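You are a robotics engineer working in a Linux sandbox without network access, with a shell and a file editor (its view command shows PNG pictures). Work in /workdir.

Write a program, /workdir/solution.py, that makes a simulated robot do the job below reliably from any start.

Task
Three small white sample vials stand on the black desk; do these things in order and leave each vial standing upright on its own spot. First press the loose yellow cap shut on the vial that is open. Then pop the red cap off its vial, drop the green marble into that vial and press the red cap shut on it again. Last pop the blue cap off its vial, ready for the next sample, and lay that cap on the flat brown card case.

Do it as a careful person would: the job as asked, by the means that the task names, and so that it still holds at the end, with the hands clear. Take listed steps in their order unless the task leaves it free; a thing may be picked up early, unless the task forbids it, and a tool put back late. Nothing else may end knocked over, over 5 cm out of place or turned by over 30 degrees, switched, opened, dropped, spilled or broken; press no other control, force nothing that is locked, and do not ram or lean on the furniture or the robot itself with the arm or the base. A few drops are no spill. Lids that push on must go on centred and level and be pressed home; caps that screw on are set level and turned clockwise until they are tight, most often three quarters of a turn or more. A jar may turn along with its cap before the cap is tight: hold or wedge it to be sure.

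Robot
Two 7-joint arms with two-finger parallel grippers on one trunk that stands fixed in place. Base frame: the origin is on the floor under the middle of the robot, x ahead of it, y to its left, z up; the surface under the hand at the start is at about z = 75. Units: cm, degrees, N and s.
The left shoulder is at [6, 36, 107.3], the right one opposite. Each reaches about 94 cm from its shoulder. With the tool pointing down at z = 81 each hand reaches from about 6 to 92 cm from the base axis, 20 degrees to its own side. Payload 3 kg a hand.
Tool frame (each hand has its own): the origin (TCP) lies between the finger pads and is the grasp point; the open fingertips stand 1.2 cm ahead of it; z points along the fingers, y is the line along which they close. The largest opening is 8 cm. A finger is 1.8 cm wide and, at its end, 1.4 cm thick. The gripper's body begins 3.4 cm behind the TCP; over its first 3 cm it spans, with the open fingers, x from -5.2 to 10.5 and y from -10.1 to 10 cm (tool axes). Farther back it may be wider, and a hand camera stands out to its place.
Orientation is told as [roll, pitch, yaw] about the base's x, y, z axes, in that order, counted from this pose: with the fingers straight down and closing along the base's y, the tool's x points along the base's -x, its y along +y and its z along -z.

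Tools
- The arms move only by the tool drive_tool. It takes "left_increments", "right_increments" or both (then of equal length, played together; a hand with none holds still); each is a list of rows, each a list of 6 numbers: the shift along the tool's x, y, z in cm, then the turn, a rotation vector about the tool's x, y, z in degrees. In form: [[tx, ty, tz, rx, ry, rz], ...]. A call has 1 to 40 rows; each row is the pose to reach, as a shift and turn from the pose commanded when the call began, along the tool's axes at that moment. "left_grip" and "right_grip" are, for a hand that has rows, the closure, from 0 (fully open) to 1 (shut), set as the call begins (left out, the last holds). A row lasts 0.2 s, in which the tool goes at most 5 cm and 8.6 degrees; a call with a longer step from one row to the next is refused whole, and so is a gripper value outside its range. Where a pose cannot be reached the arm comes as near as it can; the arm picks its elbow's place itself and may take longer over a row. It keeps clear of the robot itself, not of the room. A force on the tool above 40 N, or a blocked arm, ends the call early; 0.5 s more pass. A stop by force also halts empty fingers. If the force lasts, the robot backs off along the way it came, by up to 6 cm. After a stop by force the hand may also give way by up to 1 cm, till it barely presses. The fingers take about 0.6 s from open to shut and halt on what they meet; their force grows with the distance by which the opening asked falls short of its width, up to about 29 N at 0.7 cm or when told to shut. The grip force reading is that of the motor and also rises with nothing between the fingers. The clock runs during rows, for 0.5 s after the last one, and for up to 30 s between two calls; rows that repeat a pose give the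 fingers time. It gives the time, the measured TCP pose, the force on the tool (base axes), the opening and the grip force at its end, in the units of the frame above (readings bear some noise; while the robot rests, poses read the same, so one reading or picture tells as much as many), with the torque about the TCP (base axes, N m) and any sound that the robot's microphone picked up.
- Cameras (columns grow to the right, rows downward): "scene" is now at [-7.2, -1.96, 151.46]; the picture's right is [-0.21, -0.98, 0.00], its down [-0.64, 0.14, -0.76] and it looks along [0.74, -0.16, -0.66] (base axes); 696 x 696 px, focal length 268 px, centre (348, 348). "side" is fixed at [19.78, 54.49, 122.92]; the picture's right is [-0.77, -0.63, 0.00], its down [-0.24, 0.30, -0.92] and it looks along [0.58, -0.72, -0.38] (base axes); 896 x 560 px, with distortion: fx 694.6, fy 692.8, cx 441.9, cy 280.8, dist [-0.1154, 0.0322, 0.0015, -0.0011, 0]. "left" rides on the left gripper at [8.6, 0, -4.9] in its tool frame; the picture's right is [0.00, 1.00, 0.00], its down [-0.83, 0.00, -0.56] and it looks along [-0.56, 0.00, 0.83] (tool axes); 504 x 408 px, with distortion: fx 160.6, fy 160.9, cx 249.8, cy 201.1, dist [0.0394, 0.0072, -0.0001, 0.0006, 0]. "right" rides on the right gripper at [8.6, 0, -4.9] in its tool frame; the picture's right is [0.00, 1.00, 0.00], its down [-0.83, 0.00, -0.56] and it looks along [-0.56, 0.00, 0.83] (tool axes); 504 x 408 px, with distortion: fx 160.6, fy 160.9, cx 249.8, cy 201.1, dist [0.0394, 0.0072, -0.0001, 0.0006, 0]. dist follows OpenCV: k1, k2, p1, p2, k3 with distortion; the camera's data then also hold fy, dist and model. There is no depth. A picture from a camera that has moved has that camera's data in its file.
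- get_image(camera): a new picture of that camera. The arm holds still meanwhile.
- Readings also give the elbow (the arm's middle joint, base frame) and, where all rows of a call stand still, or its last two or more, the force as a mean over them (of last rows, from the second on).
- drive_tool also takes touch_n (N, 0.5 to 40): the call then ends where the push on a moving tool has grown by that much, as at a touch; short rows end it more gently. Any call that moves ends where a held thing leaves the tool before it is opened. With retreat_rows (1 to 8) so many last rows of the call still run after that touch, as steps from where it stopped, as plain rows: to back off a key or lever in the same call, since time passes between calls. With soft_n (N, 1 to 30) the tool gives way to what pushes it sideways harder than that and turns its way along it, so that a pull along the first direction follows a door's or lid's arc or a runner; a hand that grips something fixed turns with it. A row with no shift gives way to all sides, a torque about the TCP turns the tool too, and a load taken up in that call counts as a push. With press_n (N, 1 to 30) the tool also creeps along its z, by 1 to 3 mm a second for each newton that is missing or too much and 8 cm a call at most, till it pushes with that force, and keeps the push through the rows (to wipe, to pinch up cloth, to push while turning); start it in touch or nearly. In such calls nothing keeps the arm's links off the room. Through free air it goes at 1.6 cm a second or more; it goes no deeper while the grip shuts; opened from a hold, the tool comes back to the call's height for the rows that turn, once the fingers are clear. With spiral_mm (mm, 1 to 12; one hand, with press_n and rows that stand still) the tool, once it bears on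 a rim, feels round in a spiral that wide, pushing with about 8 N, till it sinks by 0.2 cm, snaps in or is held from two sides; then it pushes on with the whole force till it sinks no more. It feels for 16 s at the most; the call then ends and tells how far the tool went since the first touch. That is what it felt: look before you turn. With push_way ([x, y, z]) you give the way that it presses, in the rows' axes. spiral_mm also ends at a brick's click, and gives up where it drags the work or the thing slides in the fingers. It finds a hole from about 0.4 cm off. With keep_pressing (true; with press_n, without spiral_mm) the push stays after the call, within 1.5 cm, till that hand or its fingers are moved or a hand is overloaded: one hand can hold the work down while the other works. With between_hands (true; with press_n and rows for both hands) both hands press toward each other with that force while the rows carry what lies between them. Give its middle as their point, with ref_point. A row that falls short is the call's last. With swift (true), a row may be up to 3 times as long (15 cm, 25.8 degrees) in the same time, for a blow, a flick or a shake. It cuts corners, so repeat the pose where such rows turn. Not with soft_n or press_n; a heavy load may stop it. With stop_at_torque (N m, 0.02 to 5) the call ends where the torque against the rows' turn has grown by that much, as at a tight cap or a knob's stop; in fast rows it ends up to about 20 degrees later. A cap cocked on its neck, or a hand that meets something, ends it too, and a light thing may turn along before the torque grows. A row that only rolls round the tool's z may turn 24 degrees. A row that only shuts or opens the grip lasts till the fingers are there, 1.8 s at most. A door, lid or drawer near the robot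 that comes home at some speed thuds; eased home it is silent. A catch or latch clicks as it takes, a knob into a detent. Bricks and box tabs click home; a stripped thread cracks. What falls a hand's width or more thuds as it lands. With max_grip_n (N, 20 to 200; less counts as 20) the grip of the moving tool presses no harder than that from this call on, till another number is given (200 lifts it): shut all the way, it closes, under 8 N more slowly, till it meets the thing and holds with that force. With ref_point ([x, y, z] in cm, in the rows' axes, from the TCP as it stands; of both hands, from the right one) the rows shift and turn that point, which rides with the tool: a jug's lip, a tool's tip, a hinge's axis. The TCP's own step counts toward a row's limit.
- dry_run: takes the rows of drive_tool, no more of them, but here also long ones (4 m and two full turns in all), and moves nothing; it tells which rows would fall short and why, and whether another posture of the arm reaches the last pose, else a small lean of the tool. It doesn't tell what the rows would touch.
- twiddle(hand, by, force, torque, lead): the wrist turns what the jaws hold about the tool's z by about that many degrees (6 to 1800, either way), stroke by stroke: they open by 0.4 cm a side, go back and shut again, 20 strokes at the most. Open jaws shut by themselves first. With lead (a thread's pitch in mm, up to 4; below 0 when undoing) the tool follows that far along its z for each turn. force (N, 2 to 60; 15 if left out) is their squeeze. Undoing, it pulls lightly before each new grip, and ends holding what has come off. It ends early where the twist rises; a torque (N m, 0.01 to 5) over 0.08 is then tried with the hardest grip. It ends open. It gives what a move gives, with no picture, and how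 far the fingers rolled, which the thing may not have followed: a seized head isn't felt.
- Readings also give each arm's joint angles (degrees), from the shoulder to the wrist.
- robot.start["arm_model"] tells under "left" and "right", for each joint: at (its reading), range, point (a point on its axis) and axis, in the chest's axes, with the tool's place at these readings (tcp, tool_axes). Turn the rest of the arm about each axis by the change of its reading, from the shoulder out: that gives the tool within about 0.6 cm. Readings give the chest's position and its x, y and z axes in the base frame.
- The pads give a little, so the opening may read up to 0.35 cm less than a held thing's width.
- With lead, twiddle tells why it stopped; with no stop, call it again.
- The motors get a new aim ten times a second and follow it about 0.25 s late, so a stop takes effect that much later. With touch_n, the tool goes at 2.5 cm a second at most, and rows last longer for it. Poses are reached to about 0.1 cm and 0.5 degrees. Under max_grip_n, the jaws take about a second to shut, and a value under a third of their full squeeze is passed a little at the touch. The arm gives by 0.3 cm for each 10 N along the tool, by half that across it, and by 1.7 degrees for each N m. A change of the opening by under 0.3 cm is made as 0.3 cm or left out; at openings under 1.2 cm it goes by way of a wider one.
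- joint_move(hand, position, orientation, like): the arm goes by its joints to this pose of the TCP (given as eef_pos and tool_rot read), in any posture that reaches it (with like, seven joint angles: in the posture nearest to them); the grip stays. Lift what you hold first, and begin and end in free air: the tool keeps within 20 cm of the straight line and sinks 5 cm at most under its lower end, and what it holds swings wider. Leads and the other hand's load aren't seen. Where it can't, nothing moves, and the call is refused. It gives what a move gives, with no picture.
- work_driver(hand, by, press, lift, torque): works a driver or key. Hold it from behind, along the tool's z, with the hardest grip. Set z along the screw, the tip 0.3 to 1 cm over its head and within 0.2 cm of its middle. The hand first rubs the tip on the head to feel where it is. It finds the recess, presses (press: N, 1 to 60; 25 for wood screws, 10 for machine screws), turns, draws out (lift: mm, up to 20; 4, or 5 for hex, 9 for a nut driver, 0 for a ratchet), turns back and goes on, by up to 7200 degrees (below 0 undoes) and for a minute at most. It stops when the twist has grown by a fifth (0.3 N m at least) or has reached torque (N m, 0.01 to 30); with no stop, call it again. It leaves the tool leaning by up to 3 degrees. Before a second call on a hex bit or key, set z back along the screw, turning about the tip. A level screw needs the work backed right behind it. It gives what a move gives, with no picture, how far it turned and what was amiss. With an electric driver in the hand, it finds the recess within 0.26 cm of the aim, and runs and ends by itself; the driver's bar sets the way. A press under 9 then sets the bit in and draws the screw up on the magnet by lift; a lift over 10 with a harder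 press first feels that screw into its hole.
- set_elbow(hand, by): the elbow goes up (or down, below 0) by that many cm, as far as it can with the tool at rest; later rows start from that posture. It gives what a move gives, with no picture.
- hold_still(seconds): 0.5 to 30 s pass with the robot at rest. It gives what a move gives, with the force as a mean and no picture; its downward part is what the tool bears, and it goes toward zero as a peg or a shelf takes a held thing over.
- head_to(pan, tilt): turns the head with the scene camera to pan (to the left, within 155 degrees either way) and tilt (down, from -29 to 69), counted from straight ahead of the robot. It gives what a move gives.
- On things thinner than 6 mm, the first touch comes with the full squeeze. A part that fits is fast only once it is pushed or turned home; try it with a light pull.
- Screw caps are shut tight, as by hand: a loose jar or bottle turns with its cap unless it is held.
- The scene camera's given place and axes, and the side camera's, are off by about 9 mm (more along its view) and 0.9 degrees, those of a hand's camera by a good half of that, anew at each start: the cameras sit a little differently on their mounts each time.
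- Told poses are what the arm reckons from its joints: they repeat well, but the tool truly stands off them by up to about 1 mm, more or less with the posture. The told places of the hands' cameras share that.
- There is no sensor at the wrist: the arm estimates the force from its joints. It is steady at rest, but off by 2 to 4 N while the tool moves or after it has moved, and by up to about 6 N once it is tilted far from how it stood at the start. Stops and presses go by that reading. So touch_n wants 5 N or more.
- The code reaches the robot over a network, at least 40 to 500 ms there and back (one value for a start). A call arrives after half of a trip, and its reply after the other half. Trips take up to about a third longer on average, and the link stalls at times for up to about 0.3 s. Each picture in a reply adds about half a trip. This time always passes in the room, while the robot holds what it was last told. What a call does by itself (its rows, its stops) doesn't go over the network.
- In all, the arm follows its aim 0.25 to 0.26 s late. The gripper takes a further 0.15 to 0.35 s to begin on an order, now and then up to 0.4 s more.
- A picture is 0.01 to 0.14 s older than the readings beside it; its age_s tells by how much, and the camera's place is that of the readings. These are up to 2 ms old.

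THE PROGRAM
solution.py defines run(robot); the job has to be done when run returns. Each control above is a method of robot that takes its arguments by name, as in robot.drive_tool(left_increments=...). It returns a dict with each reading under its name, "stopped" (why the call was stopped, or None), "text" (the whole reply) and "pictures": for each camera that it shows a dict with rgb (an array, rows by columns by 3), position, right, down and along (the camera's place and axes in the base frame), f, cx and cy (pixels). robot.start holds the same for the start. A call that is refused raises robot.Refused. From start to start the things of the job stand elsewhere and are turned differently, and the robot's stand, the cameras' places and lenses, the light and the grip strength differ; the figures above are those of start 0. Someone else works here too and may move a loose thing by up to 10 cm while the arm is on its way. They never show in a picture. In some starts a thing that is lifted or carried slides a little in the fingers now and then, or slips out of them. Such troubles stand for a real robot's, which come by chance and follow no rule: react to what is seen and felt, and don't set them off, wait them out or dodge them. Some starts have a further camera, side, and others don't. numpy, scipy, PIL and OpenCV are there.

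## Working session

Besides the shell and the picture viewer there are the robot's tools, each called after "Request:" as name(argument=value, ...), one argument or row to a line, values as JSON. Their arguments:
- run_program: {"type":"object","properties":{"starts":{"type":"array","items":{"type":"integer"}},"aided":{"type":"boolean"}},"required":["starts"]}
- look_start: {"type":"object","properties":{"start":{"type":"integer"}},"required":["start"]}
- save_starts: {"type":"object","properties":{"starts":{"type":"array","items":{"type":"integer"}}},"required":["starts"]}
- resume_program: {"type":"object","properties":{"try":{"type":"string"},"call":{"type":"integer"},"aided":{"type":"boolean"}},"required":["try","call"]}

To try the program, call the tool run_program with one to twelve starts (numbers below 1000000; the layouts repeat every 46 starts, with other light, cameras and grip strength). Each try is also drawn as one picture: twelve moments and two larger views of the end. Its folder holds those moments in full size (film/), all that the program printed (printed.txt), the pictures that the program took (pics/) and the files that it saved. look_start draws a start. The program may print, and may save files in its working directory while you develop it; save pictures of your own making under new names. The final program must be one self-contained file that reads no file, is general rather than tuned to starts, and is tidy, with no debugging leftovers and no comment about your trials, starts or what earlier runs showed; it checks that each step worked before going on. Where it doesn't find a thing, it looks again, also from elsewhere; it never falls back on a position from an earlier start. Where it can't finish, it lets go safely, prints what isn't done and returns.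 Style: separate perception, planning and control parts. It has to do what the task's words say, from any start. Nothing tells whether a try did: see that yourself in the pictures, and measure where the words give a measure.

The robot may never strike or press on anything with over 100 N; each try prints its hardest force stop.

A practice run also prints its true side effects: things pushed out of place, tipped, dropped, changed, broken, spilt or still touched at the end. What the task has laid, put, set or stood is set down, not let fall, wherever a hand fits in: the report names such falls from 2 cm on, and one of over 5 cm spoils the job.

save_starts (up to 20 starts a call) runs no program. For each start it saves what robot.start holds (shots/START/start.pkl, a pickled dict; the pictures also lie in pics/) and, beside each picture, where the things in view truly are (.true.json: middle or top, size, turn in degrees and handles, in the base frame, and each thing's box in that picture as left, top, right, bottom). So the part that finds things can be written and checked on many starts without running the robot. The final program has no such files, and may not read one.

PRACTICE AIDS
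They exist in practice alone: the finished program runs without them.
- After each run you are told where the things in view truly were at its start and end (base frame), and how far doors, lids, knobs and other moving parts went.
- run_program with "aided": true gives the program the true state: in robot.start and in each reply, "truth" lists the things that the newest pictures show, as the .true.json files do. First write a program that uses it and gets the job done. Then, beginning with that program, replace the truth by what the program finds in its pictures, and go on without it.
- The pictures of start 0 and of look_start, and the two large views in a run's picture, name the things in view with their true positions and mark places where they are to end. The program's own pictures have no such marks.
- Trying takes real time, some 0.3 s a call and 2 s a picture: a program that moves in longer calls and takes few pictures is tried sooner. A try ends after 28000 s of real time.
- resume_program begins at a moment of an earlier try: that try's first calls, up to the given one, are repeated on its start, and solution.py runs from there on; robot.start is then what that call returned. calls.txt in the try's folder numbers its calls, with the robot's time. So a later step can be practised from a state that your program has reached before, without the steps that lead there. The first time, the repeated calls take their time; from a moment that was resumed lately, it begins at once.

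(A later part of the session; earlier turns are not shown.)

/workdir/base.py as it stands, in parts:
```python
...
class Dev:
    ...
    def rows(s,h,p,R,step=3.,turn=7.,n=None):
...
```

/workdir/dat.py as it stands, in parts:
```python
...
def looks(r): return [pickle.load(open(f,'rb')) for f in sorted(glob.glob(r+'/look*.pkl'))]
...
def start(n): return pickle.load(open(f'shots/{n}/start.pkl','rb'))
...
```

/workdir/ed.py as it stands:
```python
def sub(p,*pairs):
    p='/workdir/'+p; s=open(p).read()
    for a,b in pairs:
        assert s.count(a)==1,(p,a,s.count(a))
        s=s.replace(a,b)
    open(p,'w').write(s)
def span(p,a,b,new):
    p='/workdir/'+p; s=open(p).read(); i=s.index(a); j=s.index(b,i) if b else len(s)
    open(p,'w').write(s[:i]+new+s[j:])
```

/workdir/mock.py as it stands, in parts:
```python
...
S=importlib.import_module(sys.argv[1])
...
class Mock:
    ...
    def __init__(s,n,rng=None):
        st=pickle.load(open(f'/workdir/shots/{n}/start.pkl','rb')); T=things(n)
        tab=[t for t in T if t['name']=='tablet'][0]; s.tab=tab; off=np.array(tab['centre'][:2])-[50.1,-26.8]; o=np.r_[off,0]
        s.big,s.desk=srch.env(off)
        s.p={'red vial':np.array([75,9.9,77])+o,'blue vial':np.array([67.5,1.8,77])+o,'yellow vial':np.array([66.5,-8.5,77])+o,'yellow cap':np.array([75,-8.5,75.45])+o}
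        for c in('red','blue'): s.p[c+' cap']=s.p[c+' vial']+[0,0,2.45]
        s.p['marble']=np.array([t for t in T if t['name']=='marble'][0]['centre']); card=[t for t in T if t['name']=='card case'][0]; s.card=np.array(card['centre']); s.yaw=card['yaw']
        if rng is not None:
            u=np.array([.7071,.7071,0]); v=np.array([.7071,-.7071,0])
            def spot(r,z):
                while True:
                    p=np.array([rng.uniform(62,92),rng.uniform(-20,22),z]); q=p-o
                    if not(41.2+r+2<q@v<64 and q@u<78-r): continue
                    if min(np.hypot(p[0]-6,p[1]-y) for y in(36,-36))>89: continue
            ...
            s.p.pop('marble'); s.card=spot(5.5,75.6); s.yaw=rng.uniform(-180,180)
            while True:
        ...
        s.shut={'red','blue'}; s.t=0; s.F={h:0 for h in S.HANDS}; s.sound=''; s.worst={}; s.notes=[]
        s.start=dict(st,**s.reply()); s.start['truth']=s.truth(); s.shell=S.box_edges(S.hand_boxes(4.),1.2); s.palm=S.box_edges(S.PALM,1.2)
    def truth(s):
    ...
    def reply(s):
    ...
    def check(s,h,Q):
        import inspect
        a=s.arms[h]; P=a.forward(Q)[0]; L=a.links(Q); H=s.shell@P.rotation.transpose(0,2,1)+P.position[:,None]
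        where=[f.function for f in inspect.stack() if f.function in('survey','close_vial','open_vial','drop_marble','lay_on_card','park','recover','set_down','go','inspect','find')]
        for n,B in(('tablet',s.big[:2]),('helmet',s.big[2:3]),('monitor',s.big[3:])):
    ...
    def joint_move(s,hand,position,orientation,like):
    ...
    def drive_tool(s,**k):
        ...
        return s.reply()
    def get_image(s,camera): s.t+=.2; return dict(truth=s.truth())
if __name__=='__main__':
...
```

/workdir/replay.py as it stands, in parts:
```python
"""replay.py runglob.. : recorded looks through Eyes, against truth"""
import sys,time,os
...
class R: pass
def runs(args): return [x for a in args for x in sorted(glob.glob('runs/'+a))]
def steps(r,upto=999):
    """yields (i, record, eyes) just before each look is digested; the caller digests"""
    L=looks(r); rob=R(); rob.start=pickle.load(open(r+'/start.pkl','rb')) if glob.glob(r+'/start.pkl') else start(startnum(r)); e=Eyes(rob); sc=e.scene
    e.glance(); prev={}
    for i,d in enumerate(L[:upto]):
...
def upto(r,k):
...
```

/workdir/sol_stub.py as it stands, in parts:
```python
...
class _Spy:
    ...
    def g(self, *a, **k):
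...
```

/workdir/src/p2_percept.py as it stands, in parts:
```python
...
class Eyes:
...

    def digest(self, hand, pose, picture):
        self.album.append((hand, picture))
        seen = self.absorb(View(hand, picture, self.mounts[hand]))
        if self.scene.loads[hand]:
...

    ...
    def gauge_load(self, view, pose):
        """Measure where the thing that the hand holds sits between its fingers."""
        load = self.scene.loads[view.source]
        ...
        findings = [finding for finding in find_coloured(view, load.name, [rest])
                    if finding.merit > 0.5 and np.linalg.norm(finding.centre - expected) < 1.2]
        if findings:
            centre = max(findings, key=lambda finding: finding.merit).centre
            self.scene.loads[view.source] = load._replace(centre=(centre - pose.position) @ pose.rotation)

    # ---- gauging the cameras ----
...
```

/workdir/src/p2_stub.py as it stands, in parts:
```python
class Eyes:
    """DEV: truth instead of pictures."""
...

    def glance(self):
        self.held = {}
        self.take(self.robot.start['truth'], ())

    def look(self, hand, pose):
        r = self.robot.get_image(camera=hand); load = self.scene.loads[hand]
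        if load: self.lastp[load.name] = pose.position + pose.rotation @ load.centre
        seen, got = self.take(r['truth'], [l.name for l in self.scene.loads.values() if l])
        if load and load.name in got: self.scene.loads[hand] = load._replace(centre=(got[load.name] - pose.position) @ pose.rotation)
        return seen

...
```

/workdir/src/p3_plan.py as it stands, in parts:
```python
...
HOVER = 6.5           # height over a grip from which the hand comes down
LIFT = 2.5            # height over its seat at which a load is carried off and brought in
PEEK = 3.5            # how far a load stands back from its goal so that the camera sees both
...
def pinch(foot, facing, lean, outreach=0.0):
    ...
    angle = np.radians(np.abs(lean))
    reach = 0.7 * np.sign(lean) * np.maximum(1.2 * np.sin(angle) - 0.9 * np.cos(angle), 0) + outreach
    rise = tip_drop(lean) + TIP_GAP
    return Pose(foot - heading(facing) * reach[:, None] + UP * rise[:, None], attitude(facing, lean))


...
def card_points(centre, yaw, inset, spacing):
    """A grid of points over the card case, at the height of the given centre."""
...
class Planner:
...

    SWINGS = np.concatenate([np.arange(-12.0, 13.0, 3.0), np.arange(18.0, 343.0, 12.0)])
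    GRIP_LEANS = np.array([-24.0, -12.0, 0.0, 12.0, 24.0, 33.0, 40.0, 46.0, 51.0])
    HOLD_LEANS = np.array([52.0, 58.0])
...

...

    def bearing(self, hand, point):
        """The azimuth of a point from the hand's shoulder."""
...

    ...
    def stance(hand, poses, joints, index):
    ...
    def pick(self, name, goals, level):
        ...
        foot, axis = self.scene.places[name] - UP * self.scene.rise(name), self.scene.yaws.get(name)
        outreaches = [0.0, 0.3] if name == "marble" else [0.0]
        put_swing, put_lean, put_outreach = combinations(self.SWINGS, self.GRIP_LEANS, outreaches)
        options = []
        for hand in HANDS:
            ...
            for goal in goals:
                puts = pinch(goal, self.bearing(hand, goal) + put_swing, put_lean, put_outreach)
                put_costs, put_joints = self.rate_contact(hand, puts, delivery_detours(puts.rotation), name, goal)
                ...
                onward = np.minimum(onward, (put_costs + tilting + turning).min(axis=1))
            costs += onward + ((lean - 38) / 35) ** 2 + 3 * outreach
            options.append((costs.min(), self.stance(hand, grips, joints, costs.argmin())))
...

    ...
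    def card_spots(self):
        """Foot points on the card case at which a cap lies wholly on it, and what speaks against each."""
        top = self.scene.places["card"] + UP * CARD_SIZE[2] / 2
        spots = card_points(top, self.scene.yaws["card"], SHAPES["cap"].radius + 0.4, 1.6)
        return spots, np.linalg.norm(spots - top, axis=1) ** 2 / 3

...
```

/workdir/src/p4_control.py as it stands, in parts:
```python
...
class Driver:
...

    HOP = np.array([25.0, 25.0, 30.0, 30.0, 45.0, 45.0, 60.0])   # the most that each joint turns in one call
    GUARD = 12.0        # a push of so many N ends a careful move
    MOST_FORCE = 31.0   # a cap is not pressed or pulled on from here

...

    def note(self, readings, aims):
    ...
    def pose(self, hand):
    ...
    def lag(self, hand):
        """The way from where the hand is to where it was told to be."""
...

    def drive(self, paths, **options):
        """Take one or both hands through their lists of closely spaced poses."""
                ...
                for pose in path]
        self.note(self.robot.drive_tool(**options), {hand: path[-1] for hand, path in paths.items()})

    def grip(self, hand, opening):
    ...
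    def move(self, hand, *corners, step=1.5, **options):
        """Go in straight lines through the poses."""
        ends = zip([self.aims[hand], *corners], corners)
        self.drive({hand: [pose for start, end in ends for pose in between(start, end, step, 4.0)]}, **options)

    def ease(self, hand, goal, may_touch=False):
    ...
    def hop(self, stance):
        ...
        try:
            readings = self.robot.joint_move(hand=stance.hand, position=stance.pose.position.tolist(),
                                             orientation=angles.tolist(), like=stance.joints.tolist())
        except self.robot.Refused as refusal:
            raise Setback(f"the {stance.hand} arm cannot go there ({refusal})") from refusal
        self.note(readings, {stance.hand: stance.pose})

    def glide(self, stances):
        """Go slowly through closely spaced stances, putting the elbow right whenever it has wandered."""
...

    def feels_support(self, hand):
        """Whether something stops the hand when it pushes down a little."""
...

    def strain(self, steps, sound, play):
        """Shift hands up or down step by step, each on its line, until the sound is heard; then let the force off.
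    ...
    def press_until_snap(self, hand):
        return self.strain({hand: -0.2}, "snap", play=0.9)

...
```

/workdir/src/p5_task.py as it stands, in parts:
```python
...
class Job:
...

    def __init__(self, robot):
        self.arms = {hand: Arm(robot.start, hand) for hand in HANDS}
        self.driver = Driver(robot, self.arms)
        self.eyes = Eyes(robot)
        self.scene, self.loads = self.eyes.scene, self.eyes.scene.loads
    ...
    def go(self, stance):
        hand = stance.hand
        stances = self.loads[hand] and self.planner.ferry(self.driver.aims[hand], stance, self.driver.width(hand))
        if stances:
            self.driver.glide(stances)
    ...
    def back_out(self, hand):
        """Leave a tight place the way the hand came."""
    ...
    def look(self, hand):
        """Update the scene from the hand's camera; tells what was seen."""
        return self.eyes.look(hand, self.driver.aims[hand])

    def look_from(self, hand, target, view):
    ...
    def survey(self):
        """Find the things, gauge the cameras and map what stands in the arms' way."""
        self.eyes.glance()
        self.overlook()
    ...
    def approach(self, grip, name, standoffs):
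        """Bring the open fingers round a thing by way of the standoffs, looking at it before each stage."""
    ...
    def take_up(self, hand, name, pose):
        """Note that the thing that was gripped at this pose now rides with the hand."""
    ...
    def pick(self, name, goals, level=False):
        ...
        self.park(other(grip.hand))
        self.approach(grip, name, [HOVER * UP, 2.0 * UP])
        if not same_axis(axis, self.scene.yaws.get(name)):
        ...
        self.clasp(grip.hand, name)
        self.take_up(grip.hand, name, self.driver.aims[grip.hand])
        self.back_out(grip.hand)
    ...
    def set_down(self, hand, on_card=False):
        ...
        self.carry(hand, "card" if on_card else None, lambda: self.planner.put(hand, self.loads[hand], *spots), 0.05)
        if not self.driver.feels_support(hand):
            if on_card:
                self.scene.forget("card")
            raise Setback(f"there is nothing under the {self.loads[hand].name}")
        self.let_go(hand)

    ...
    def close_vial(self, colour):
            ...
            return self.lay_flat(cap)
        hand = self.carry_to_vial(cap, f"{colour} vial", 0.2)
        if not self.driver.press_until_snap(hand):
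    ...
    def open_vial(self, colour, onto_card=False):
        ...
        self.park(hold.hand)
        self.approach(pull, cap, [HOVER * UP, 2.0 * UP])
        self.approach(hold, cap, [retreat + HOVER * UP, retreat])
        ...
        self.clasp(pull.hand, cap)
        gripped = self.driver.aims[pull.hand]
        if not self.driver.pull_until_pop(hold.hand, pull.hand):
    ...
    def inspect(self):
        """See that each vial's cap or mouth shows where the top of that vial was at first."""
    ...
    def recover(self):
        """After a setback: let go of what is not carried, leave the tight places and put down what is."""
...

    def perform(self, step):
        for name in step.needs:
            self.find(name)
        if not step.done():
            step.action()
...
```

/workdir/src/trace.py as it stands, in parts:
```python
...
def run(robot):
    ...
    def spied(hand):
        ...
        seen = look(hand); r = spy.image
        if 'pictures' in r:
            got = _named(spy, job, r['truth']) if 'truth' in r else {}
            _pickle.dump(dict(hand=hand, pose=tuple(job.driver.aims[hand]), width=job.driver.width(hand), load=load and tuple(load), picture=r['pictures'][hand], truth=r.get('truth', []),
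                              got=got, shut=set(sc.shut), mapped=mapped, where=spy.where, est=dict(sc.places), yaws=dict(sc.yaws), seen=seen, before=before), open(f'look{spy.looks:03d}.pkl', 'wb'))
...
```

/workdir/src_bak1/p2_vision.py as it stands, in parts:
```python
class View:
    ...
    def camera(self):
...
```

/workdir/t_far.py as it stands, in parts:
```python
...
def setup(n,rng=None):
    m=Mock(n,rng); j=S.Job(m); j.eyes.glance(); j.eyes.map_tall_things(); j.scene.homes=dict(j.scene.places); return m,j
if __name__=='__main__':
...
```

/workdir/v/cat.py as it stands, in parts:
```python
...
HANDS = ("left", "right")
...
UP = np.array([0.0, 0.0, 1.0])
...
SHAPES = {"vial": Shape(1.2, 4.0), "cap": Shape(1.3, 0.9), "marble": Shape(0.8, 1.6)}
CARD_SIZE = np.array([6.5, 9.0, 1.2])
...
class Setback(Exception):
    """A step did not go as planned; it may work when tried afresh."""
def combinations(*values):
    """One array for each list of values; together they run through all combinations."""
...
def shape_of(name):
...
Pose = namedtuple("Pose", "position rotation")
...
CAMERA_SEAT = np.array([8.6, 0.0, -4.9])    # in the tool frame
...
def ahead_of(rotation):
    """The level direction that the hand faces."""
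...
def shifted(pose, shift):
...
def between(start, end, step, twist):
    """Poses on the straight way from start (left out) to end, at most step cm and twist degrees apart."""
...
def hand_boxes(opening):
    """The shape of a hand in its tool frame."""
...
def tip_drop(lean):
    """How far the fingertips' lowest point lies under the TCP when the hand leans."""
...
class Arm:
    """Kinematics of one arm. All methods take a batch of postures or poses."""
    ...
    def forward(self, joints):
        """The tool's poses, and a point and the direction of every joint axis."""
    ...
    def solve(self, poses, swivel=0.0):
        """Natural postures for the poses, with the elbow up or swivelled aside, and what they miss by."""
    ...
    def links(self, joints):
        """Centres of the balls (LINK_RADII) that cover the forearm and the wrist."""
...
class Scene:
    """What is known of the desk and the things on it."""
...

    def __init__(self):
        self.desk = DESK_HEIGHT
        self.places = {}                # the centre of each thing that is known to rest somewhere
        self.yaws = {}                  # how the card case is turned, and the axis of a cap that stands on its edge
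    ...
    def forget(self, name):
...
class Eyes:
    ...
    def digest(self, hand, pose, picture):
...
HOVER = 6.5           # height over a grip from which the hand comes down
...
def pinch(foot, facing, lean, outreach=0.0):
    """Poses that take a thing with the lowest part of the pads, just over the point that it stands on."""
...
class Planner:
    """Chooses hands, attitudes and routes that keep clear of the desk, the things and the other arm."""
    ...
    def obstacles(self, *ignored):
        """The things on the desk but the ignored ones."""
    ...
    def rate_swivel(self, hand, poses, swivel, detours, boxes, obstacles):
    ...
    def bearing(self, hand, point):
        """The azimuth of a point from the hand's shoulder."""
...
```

```bash
cd /workdir && cat > e15.py <<'EOF'
from replay import *
import re
E={}
for r in runs(sys.argv[1:]):
    L=looks(r); T=open(r+'/trace.txt').read().split('\n'); true={}
    line=lambda i:[j for j,l in enumerate(T) if l.endswith(f"image {i} {L[i]['hand']}")][0]
    pos=lambda l:np.array(eval(re.search(r"\('.', (\[.*?\])",l)[1]))
    arr=lambda l:np.array([float(x) for x in re.search(r"load \[(.*?)\]",l)[1].split()])
    for i,d in enumerate(L):
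        true.update(d['got'])
        if d['load'] and d.get('where','').startswith('close_vial/carry/spied') and d['load'][0] in d['got']:
            n=d['load'][0]; v=n.split()[0]+' vial'; R=d['pose'][1]
            cl=[l for l in T[line(i-2):line(i-1)] if 'clasp' in l][0]; R0=L[i-2]['pose'][1]; c0=(L[i-2]['est'][n]-pos(cl))@R0
            G=[(L[k]['pose'][0]+R@arr(T[line(k)+1])-pos(T[line(k)-1]))@R for k in (i-1,i)]
            eye=(d['picture']['position']-pos(T[line(i)-1]))@R
            z=lambda g:g+(g-eye)*(c0[0]-g[0])/(g-eye)[0]
            m=pos(T[line(i)-1]); want=d['got'][n]-true[v]; F=np.array([ahead_of(R),R[:,1]])
            V=dict(take=c0*[1,0,1],last=G[1],peek=G[0],mean=(G[0]+G[1])/2,z=z(G[1]),zmean=z((G[0]+G[1])/2),y0=G[1]*[1,0,1])
            res={k:F@(m+R@c-L[i-1]['est'][v]-want) for k,c in V.items()}
            slid=d['width']<2.36
            if not slid:
                for k in res: E.setdefault(k,[]).append(res[k])
            print(r[5:],n[0],'c0',c0,'dx',G[0][0]-c0[0]>0 and '+' or '-','%.2f %.2f'%(abs(G[0][0]-c0[0]),G[1][0]-c0[0]),'dz %.2f'%(z(G[1])[2]-c0[2]),res['last'],res['z'],'SLID'*slid)
for k,e in E.items(): e=np.array(e); print(k,'mean',e.mean(0),'sd',e.std(0),'max %.2f'%np.linalg.norm(e,axis=1).max())
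EOF
python e15.py '013*' '014*' '015*' | tail -40
```

```text
014_start16 r c0 [-0.21  0.01  1.01] dx + 0.04 0.28 dz 0.24 [0.15 0.03] [-0.08  0.02] 
014_start17 y c0 [-0.46 -0.08  0.98] dx - 0.12 0.03 dz 0.01 [ 0.1  -0.03] [ 0.09 -0.03] 
014_start17 r c0 [-0.61  0.03  0.95] dx + 0.42 0.44 dz 0.51 [ 0.22 -0.06] [ 0.01 -0.07] SLID
014_start18 y c0 [-0.17 -0.    0.99] dx - 0.01 0.00 dz -0.02 [ 0.03 -0.02] [ 0.03 -0.02] 
014_start18 r c0 [-0.6   0.03  0.93] dx - 0.01 0.01 dz -0.06 [-0.08 -0.11] [-0.08 -0.11] 
014_start19 y c0 [-0.51 -0.01  0.99] dx - 0.08 0.14 dz 0.11 [0.14 0.06] [0.05 0.06] 
014_start19 r c0 [-0.14 -0.03  0.94] dx - 0.12 -0.09 dz -0.01 [-0.01 -0.06] [ 0.06 -0.06] 
014_start20 y c0 [-0.51  0.02  0.98] dx + 0.01 -0.01 dz 0.01 [-0.  0.] [ 0. -0.] 
014_start21 y c0 [-0.45 -0.06  1.01] dx - 0.17 -0.14 dz -0.14 [-0.01  0.15] [0.09 0.15] 
014_start21 r c0 [-0.48 -0.06  0.99] dx + 0.01 0.04 dz 0.00 [-0.09 -0.03] [-0.12 -0.03] 
015_start12 y c0 [-0.43 -0.06  1.  ] dx - 0.07 0.02 dz -0.03 [-0.02  0.04] [-0.04  0.04] 
015_start12 r c0 [-0.27  0.01  0.93] dx + 0.03 -0.03 dz 0.07 [-0.01  0.01] [0.01 0.01] 
015_start13 y c0 [-0.48 -0.01  0.99] dx + 0.03 0.02 dz -0.01 [-0.06 -0.  ] [-0.07 -0.  ] 
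015_start18 y c0 [-0.18  0.15  1.  ] dx + 0.04 0.03 dz -0.01 [-0.01  0.  ] [-0.04  0.  ] 
015_start18 r c0 [-0.58  0.03  0.99] dx + 0.06 -0.00 dz -0.05 [-0.01 -0.04] [-0.01 -0.04] 
015_start20 y c0 [-0.63  0.03  0.92] dx + 0.09 0.07 dz 0.05 [ 0.03 -0.08] [-0.01 -0.09] 
015_start20 r c0 [-0.62 -0.    0.87] dx + 0.08 -0.01 dz 0.02 [0.02 0.1 ] [0.02 0.1 ] 
015_start22 y c0 [-0.57 -0.04  0.94] dx - 0.03 0.00 dz -0.06 [-0.03 -0.05] [-0.03 -0.05] 
015_start22 r c0 [-0.49  0.    0.99] dx + 0.01 -0.02 dz -0.01 [-0.1  -0.04] [-0.08 -0.04] 
015_start23 y c0 [ 0.03 -0.03  0.85] dx - 0.07 -0.08 dz 0.01 [-0.11  0.01] [-0.03  0.01] 
015_start23 r c0 [-0.45 -0.01  0.96] dx + 0.03 0.03 dz 0.08 [-0.03  0.12] [-0.05  0.12] 
015_start24 y c0 [-0.45 -0.1   0.95] dx - 0.06 0.00 dz -0.03 [-0.04  0.03] [-0.04  0.03] 
015_start24 r c0 [-0.44  0.06  1.  ] dx - 0.05 0.03 dz 0.04 [0.01 0.1 ] [-0.01  0.1 ] 
015_start25 y c0 [-0.57 -0.06  0.94] dx - 0.08 0.01 dz -0.02 [ 0.11 -0.01] [ 0.11 -0.01] 
015_start25 r c0 [-0.65  0.    0.86] dx - 0.01 -0.07 dz -0.03 [-0.04  0.05] [-0.02  0.05] 
015_start26 y c0 [-0.58  0.07  0.93] dx + 0.08 0.02 dz 0.07 [0.02 0.01] [0.01 0.01] 
015_start26 r c0 [-0.6  -0.02  0.9 ] dx + 0.06 0.06 dz 0.01 [0.03 0.02] [-0.    0.02] 
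015_start27 y c0 [-0.63 -0.01  0.9 ] dx - 0.07 0.10 dz 0.02 [0.05 0.02] [0.   0.02] 
015_start27 r c0 [-0.22  0.05  0.92] dx + 0.36 0.48 dz 0.51 [ 0.24 -0.  ] [-0.16 -0.01] SLID
015_start28 y c0 [-0.44 -0.03  1.03] dx - 0.04 0.03 dz -0.02 [-0.01 -0.02] [-0.03 -0.02] 
015_start28 r c0 [-0.46 -0.02  1.01] dx + 0.07 0.00 dz -0.01 [-0.05 -0.08] [-0.05 -0.08] 
015_start29 y c0 [-0.32  0.01  1.  ] dx - 0.08 0.07 dz -0.03 [ 0.1  -0.02] [ 0.04 -0.02] 
015_start29 r c0 [-0.66 -0.01  0.92] dx + 0.04 0.00 dz 0.03 [-0.03 -0.  ] [-0.04 -0.  ] 
take mean [-0.    0.01] sd [0.06 0.07] max 0.22
last mean [-0.01  0.  ] sd [0.07 0.08] max 0.22
peek mean [-0.02 -0.01] sd [0.06 0.09] max 0.27
mean mean [-0.02 -0.  ] sd [0.06 0.08] max 0.25
z mean [-0.01  0.  ] sd [0.06 0.08] max 0.22
zmean mean [-0.01 -0.  ] sd [0.05 0.08] max 0.25
y0 mean [-0.01  0.01] sd [0.07 0.07] max 0.22
```

```bash
cd /workdir && cat > t16.py <<'EOF'
from replay import *
r=runs([sys.argv[1]])[0]; f=r+'/state.pkl'
st=pickle.load(open(r+'/start.pkl','rb'))
if not os.path.exists(f):
    d,e=upto(r,int(sys.argv[2])); e.digest(d['hand'],Pose(*d['pose']),d['picture']); pickle.dump(e.scene.__dict__,open(f,'wb'))
sc=Scene(); sc.__dict__.update(pickle.load(open(f,'rb')))
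arms={h:Arm(st,h) for h in HANDS}; P=Planner(arms,sc,{h:np.array(st[h+'_joint angles']) for h in HANDS})
if __name__=='__main__':
  print(sc.places,len(sc.tall))
  import srch
  tab=np.array([t for d in looks(r)[:10] for t in d['truth'] if t['name']=='tablet'][0]['centre']); big,_=srch.env(tab[:2]-[50.1,-26.8])
  foot=sc.places['marble']-[0,0,.8]; ob=P.obstacles('marble'); nt=len(sc.tall)
  for h in HANDS:
    a=arms[h]; sw,l,o=combinations(np.arange(-30,31,3.),np.arange(28,56,1.5),[0,.3,.6]); G=pinch(foot,P.bearing(h,foot)+sw,l,o)
    for t in (-60,-30,0,30,60):
        q,miss=a.solve(G,t); L=a.links(q); g=(np.linalg.norm(L[:,:,None]-ob[:,:3],axis=-1)-ob[:,3]-a.LINK_RADII[:,None]).min(1); gt=g[:,:nt].min(1); gs=g[:,nt:].min(1); true=(srch.sdf(big[:1],L)-a.LINK_RADII).min(1)
        s=a.span-np.linalg.norm(a.forward(q)[1][:,4]-a.shoulder,axis=1)
        c=P.rate_swivel(h,G,t,[UP*HOVER],hand_boxes(3.6),ob)[0]
        for oo in (0,.3,.6):
            score=np.where((miss<.1)&(o==oo),np.minimum(np.minimum(gs,gt),6*s),-9); i=score.argmax()
            if score[i]>-9: print(h,t,oo,'sw',sw[i],'lean',l[i],'small %.2f tall %.2f true %.2f stretch %.2f cost %.1f best %.1f'%(gs[i],gt[i],true[i],s[i],c[i],c[o==oo].min()),q[i].round())
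EOF
python t16.py 015_start13 23
```

```text
{'blue cap': array([64.  , -1.67, 79.45]), 'marble': array([88.07, -0.81, 75.8 ]), 'card': array([76.06, -3.1 , 75.6 ]), 'yellow cap': array([ 62.9 , -12.09,  79.45]), 'red vial': array([71.51,  6.47, 77.  ]), 'red cap': array([77.29,  4.02, 75.45]), 'yellow vial': array([ 62.9 , -12.09,  77.  ]), 'blue vial': array([64.  , -1.67, 77.  ])} 922
left -30 0.6 sw 0.0 lean 43.0 small 0.87 tall 15.73 true 16.90 stretch 0.01 cost inf best 13.0 [  27.   94.   -8.   25.   13.   18. -184.]
left 0 0.6 sw -3.0 lean 49.0 small 0.39 tall 15.10 true 16.25 stretch 0.05 cost inf best 10.9 [  27.   92.   -4.   31.   22.    8. -198.]
left 30 0.6 sw -12.0 lean 49.0 small 0.59 tall 17.51 true 18.69 stretch 0.10 cost 22.9 best 11.3 [  16.   93.   25.   33.   -7.   10. -206.]
right -60 0.6 sw 24.0 lean 55.0 small 4.33 tall 3.41 true 4.02 stretch 0.31 cost inf best inf [ 42.  96. -59.  37. 130.  37.  98.]
right -30 0 sw 3.0 lean 46.0 small 1.72 tall 0.18 true 0.84 stretch 0.01 cost inf best inf [  29.   95.  -18.   25.   36.   16. -199.]
right -30 0.3 sw -6.0 lean 44.5 small 0.66 tall 2.69 true 3.31 stretch 0.10 cost 19.0 best 10.9 [  36.   93.  -32.   33.   41.   16. -184.]
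right -30 0.6 sw -3.0 lean 44.5 small 1.61 tall 3.54 true 4.18 stretch 0.24 cost inf best 8.0 [  37.   91.  -32.   36.   50.   15. -195.]
right 0 0 sw 3.0 lean 50.5 small 0.46 tall -0.53 true 0.14 stretch 0.06 cost inf best inf [  26.   92.   -5.   32.   25.    6. -201.]
right 0 0.3 sw 15.0 lean 53.5 small 2.63 tall 0.30 true 0.88 stretch 0.06 cost inf best inf [ 26.  90.  -0.  31.  61.  12. 112.]
right 0 0.6 sw 12.0 lean 53.5 small 1.97 tall 1.08 true 1.62 stretch 0.16 cost inf best 43.5 [ 27.  88.  -0.  34.  62.   8. 114.]
right 30 0 sw -12.0 lean 44.5 small -2.08 tall -2.32 true -1.53 stretch 0.01 cost inf best inf [  23.   94.    1.   25.  -26.   20. -148.]
right 30 0.3 sw -18.0 lean 43.0 small -1.63 tall -1.89 true -1.22 stretch 0.02 cost inf best inf [  22.   93.    5.   24.  -38.   25. -136.]
right 30 0.6 sw -21.0 lean 41.5 small -1.08 tall -1.45 true -0.87 stretch 0.02 cost inf best inf [  22.   92.    8.   24.  -42.   29. -132.]
right 60 0.3 sw 27.0 lean 55.0 small 2.21 tall -6.19 true -5.97 stretch 0.33 cost inf best inf [  6.  94.  47.  38.   0.  13. 116.]
right 60 0.6 sw 18.0 lean 55.0 small 2.03 tall -4.51 true -3.53 stretch 0.66 cost inf best inf [ 11.  89.  33.  42.  21.   4. 116.]
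```

```bash
cd /workdir && python - <<'EOF'
from ed import *
# --- perception
sub('src/p2_percept.py',
('''    def __init__(self, robot):
        self.robot, self.scene = robot, Scene()
''','''    def __init__(self):
        self.scene = Scene()
'''),
('''    def glance(self):
        """Get a first idea of where the things are, from the pictures of the start."""
        pictures = self.robot.start["pictures"]
''','''    def glance(self, pictures):
        """Get a first idea of where the things are, from the pictures of the start."""
'''),
('''    def look(self, hand, pose):
        """Take a picture with the hand, which is at the pose; tells the names of the things seen."""
        return self.digest(hand, pose, self.robot.get_image(camera=hand)["pictures"][hand])

    def digest(self, hand, pose, picture):
''','''    def digest(self, hand, pose, picture):
        """Take in a picture from a hand at a pose; tells the names of the things seen."""
'''),
('''        """Measure where the thing that the hand holds sits between its fingers."""''',
'''        """Measure where the thing that the hand holds sits; if it slides, it does so along the fingers."""'''),
('''np.linalg.norm(finding.centre - expected) < 1.2]
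        if findings:
            centre = max(findings, key=lambda finding: finding.merit).centre
            self.scene.loads[view.source] = load._replace(centre=(centre - pose.position) @ pose.rotation)
''','''np.linalg.norm(finding.centre - expected) < 2.0]
        if findings:
            eye = (view.camera.position - pose.position) @ pose.rotation
            ray = (max(findings, key=lambda finding: finding.merit).centre - view.camera.position) @ pose.rotation
            self.scene.loads[view.source] = load._replace(centre=eye + ray * (load.centre[0] - eye[0]) / ray[0])
'''))
sub('src/p2_stub.py',
("def __init__(self, robot):\n        self.robot, self.scene, self.tablet, self.log = robot, Scene(), None, []","def __init__(self):\n        self.scene, self.tablet, self.log = Scene(), None, []"),
("def glance(self):","def glance(self, pictures):"),("self.robot.start['truth']","pictures['truth']"),
("def look(self, hand, pose):\n        r = self.robot.get_image(camera=hand); load","def digest(self, hand, pose, r):\n        load"))
sub('mock.py',
("s.start['truth']=s.truth();","s.start['pictures']=dict(truth=s.truth());"),
("return dict(truth=s.truth())","return dict(s.reply(),pictures={camera:dict(truth=s.truth())})"),
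("""                import inspect
                if any(f.function=='feels_support' for f in inspect.stack()[:8]) and rows[-1][:3]@c0[2]<0: s.act[h]=S.shifted(pose,[0,0,.5])
""","""                low=min(c[2]-.45,pose.position[2]-S.tip_drop(lean))-75-1.2*on
                if low<0: s.act[h]=S.shifted(pose,[0,0,-low])
"""))
sub('t_far.py',("j.eyes.glance()","j.eyes.glance(m.start['pictures'])"))
for f in ('replay.py','tmap.py'):
    s=open(f).read().replace('Eyes(rob)','Eyes()').replace('e.glance()',"e.glance(rob.start['pictures'])"); open(f,'w').write(s)
sub('src/trace.py',("if 'pictures' in r:","if 'rgb' in r['pictures'][hand]:"),("pose=tuple(job.driver.aims[hand])","pose=tuple(job.driver.pose(hand))"))
# --- planning
sub('src/p3_plan.py',
("[-24.0, -12.0, 0.0, 12.0, 24.0, 33.0, 40.0, 46.0, 51.0]","[-24.0, -12.0, 0.0, 12.0, 24.0, 33.0, 39.0, 42.0, 44.0, 46.0, 48.5, 51.0]"),
('''    def bearing(self''','''    def blindness(self, poses, name):
        """Cost of each grip from the things that would hide the named one from the camera as the hand comes down."""
        target, things = self.scene.places[name], self.obstacles(name, "card")
        eyes = poses.position + poses.rotation @ CAMERA_SEAT + np.multiply.outer(DESCENT, UP)[:, None]
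        lines = eyes + np.multiply.outer(np.linspace(0, 0.8, 9), target - eyes)
        things = things[np.linalg.norm(things[:, :3] - target, axis=1) < 15]
        gaps = (cdist(lines.reshape(-1, 3), things[:, :3]) - things[:, 3]).min(axis=1, initial=np.inf)
        return 4 * (gaps.reshape(-1, len(poses.position)).min(axis=0) < shape_of(name).radius)

    def bearing(self'''),
('''LIFT = 2.5 ''','''DESCENT = (HOVER, 2.0, 0.0)    # the heights over a grip from which the hand looks at the thing
LIFT = 2.5 '''),
('''        outreaches = [0.0, 0.3] if name == "marble" else [0.0]
        put_swing, put_lean, put_outreach = combinations(self.SWINGS, self.GRIP_LEANS, outreaches)
''','''        outreaches = [0.0, 0.3, 0.55] if name == "marble" else [0.0]
        put_swing, put_lean = combinations(self.SWINGS, self.GRIP_LEANS)
'''),
("put_swing, put_lean, put_outreach)","put_swing, put_lean)"),
("costs += onward + ((lean - 38) / 35) ** 2 + 3 * outreach","costs += onward + self.blindness(grips, name) + ((lean - 38) / 35) ** 2 + (outreach / 0.25) ** 2"),
("+ outreach\n","+ outreach\n"),
('''        """Foot points on the card case at which a cap lies wholly on it, and what speaks against each."""''',
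'''        """Foot points on the card case at which a cap lies on it, and what speaks against each."""'''),
('''        spots = card_points(top, self.scene.yaws["card"], SHAPES["cap"].radius + 0.4, 1.6)
''','''        spots = np.vstack([card_points(top, self.scene.yaws["card"], SHAPES["cap"].radius + margin, spacing)
                           for margin, spacing in ((0.4, 1.6), (0.0, 4.0))])
'''))
# --- control
sub('src/p4_control.py',
('''    def drive(self, paths, **options):''','''    def order(self, control, aims, **arguments):
        try:
            readings = control(**arguments)
        except self.robot.Refused as refusal:
            raise Setback(f"a move was refused ({refusal})") from refusal
        self.note(readings, aims)

    def photograph(self, hand):
        self.order(self.robot.get_image, {}, camera=hand)
        return self.readings["pictures"][hand]

    def drive(self, paths, **options):'''),
('''        self.note(self.robot.drive_tool(**options), {hand: path[-1] for hand, path in paths.items()})
''','''        self.order(self.robot.drive_tool, {hand: path[-1] for hand, path in paths.items()}, **options)
'''),
('''        self.drive({hand: [pose for start, end in ends for pose in between(start, end, step, 4.0)]}, **options)
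''','''        path = [pose for start, end in ends for pose in between(start, end, step, 4.0)]
        for first in range(0, len(path), self.MOST_ROWS):
            self.drive({hand: path[first:first + self.MOST_ROWS]}, **options)
'''),
('''    GUARD = 12.0 ''','''    MOST_ROWS = 40
    GUARD = 12.0 '''),
('''        try:
            readings = self.robot.joint_move(hand=stance.hand, position=stance.pose.position.tolist(),
                                             orientation=angles.tolist(), like=stance.joints.tolist())
        except self.robot.Refused as refusal:
            raise Setback(f"the {stance.hand} arm cannot go there ({refusal})") from refusal
        self.note(readings, {stance.hand: stance.pose})
''','''        self.order(self.robot.joint_move, {stance.hand: stance.pose}, hand=stance.hand,
                   position=stance.pose.position.tolist(), orientation=angles.tolist(), like=stance.joints.tolist())
'''),
("play=0.9)","play=1.2)"))
span('src/p4_control.py','    def feels_support','    def strain','''    def touch_down(self, hand):
        """Lower the hand until something stops it, and let it rest there; tells how far it sank."""
        start = self.aims[hand]
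        for depth in np.arange(0.35, 2.5, 0.35):
            self.move(hand, shifted(start, -depth * UP))
            if self.lag(hand)[2] < -0.2:
                sunk = start.position[2] - self.pose(hand).position[2]
                self.move(hand, shifted(start, (0.08 - sunk) * UP))
                return sunk
        raise Setback(f"there is nothing under the {hand} hand")

''')
# --- job
sub('src/p5_task.py',
("self.eyes = Eyes(robot)","self.eyes, self.first_pictures = Eyes(), robot.start[\"pictures\"]"),
("self.eyes.glance()","self.eyes.glance(self.first_pictures)"),
('''        return self.eyes.look(hand, self.driver.aims[hand])
''','''        picture = self.driver.photograph(hand)
        return self.eyes.digest(hand, self.driver.pose(hand), picture)
'''),
('''        hand = stance.hand
        stances =''','''        hand = stance.hand
        self.back_out(hand)
        stances ='''),
("self.approach(grip, name, [HOVER * UP, 2.0 * UP])","self.approach(grip, name, list(np.outer(DESCENT[:-1], UP)))"),
("self.approach(pull, cap, [HOVER * UP, 2.0 * UP])","self.approach(pull, cap, list(np.outer(DESCENT[:-1], UP)))"),
("self.take_up(grip.hand, name, self.driver.aims[grip.hand])","self.take_up(grip.hand, name, self.driver.pose(grip.hand))"),
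("gripped = self.driver.aims[pull.hand]","gripped = self.driver.pose(pull.hand)"),
('''        if not self.driver.feels_support(hand):
            if on_card:
                self.scene.forget("card")
            raise Setback(f"there is nothing under the {self.loads[hand].name}")
''','''        if self.driver.touch_down(hand) > 0.7 * CARD_SIZE[2] and on_card:
            self.scene.forget("card")
'''),
('f"{colour} vial", 0.2)','f"{colour} vial", 0.4)'),
('''    def perform(self, step):
''','''    def perform(self, step):
        if self.ways_out or any(self.loads.values()):
            self.recover()
'''))
EOF
time ./mocks.sh 13 25 27 26 | cut -c1-420
```

```text
1 --- 13 marble [88.  -0.9 75.8] card [75.9 -2.8 75.6]
1 pick r(-46,24); put r(-79,24); h7; pop l(-85,58) r(85,64); put r(152,33); h6; pick r(17,42); put r(24,33); h7; pick r(164,33); put r(99,33); h5; pop l(-45,58) r(120,64); put r(28,46); put r(28,46); h10
1 calls 240 robot time 330.1 cpu 36
1     {'tablet': (2.2, 'r', 'open_vial/set_down/go', np.float64(300.4)), 'helmet': (1.1, 'l', 'open_vial', np.float64(125.5)), 'monitor': (2.3, 'r', 'open_vial/set_down/go', np.float64(158.4))} []
1 --- 27 marble [74.5 20.1 75.8] card [82.   3.3 75.6]
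1 pick l(-98,39); put l(-114,39); h7; pop l(-55,58) r(100,64); put r(111,39); h6; pick l(-139,-12); put l(-145,-12); h2; pick l(54,12); put l(59,12); h6; pop l(-45,58) r(120,64); put r(45,51); put r(45,51); h8
1 calls 253 robot time 333.8 cpu 33
1     {'tablet': (2.9, 'r', 'open_vial/set_down/go', np.float64(304.7)), 'helmet': (7.1, 'l', 'open_vial', np.float64(138.6)), 'monitor': (2.6, 'r', 'open_vial/set_down/go', np.float64(301.8))} []
1 --- 25 marble [66.8 -6.1 75.8] card [ 80.6 -14.   75.6]
1 pick r(-100,33); put r(-122,33); h7; pop l(-90,58) r(75,64); put r(35,44); h6; pick r(32,-12); put r(25,0); h3; pick r(41,39); put r(46,39); h7; pop l(-45,58) r(120,64); put r(4,51); put r(4,51); h13
1 calls 248 robot time 336.8 cpu 37
1     {'tablet': (2.5, 'r', 'open_vial/set_down/go', np.float64(295.1)), 'helmet': (0.8, 'l', 'open_vial', np.float64(127.8)), 'monitor': (2.9, 'r', 'open_vial/set_down/go', np.float64(295.1))} []
1 --- 26 marble [86.4  6.2 75.8] card [96.   2.4 75.6]
6 Setback: no way to take the blue cap to its place.
1 Not done: lay the blue cap on the card case; see that the vials stand upright.
1 pick r(-38,33); put r(-83,33); h7; pop l(-80,58) r(85,64); put r(55,44); h6; pick l(-8,39); put l(-8,33); h7; pick r(67,33); put r(83,33); h7; pop l(-45,58) r(120,64); put r(103,44); h6
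1 calls 243 robot time 316.8 cpu 40
1     {'tablet': (2.5, 'r', 'close_vial', np.float64(86.8)), 'helmet': (1.8, 'l', 'open_vial', np.float64(151.9)), 'monitor': (2.4, 'r', 'open_vial/set_down/go', np.float64(299.7))} []
real	1m18.723s
user	2m24.576s
sys	0m2.549s
```

```bash
cd /workdir && ls && wc -l src/* && cat build.sh
```

```text
__pycache__
base.py
build.sh
crop.py
dat.py
devx.py
e1.py
e10.py
e11.py
e12.py
e13.py
e14.py
e15.py
e2.py
e3.py
e4.py
e5.py
e6.py
e7.py
e8.py
e9.py
ed.py
geo.py
lk.py
mock.py
mocks.sh
moved.py
orth.py
ov.py
pics
pv.py
replay.py
runs
sheet.py
shots
sol_stub.py
solution.py
src
src_bak1
src_bak2
src_bak3
srch.py
srch2.py
start0
t12.py
t13.py
t14.py
t15.py
t16.py
t_body.py
t_far.py
tab.py
tm2.py
tmap.py
v
why.py
why2.py
   42 src/p0_head.py
  212 src/p1_body.py
  168 src/p2_percept.py
   83 src/p2_scene.py
   49 src/p2_stub.py
  277 src/p2_vision.py
  407 src/p3_plan.py
  148 src/p4_control.py
  341 src/p5_task.py
   68 src/trace.py
 1795 total
#!/bin/bash
# build.sh [stub|dev|final] [out]
cd /workdir/src; out=../${2:-solution.py}
case $1 in
 stub) cat p0_head.py p1_body.py p2_scene.py p2_stub.py p3_plan.py p4_control.py p5_task.py trace.py > $out;;
 dev) cat p0_head.py p1_body.py p2_vision.py p2_scene.py p2_percept.py p3_plan.py p4_control.py p5_task.py trace.py > $out;;
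 final) cat p0_head.py p1_body.py p2_vision.py p2_scene.py p2_percept.py p3_plan.py p4_control.py p5_task.py > $out;;
esac
```

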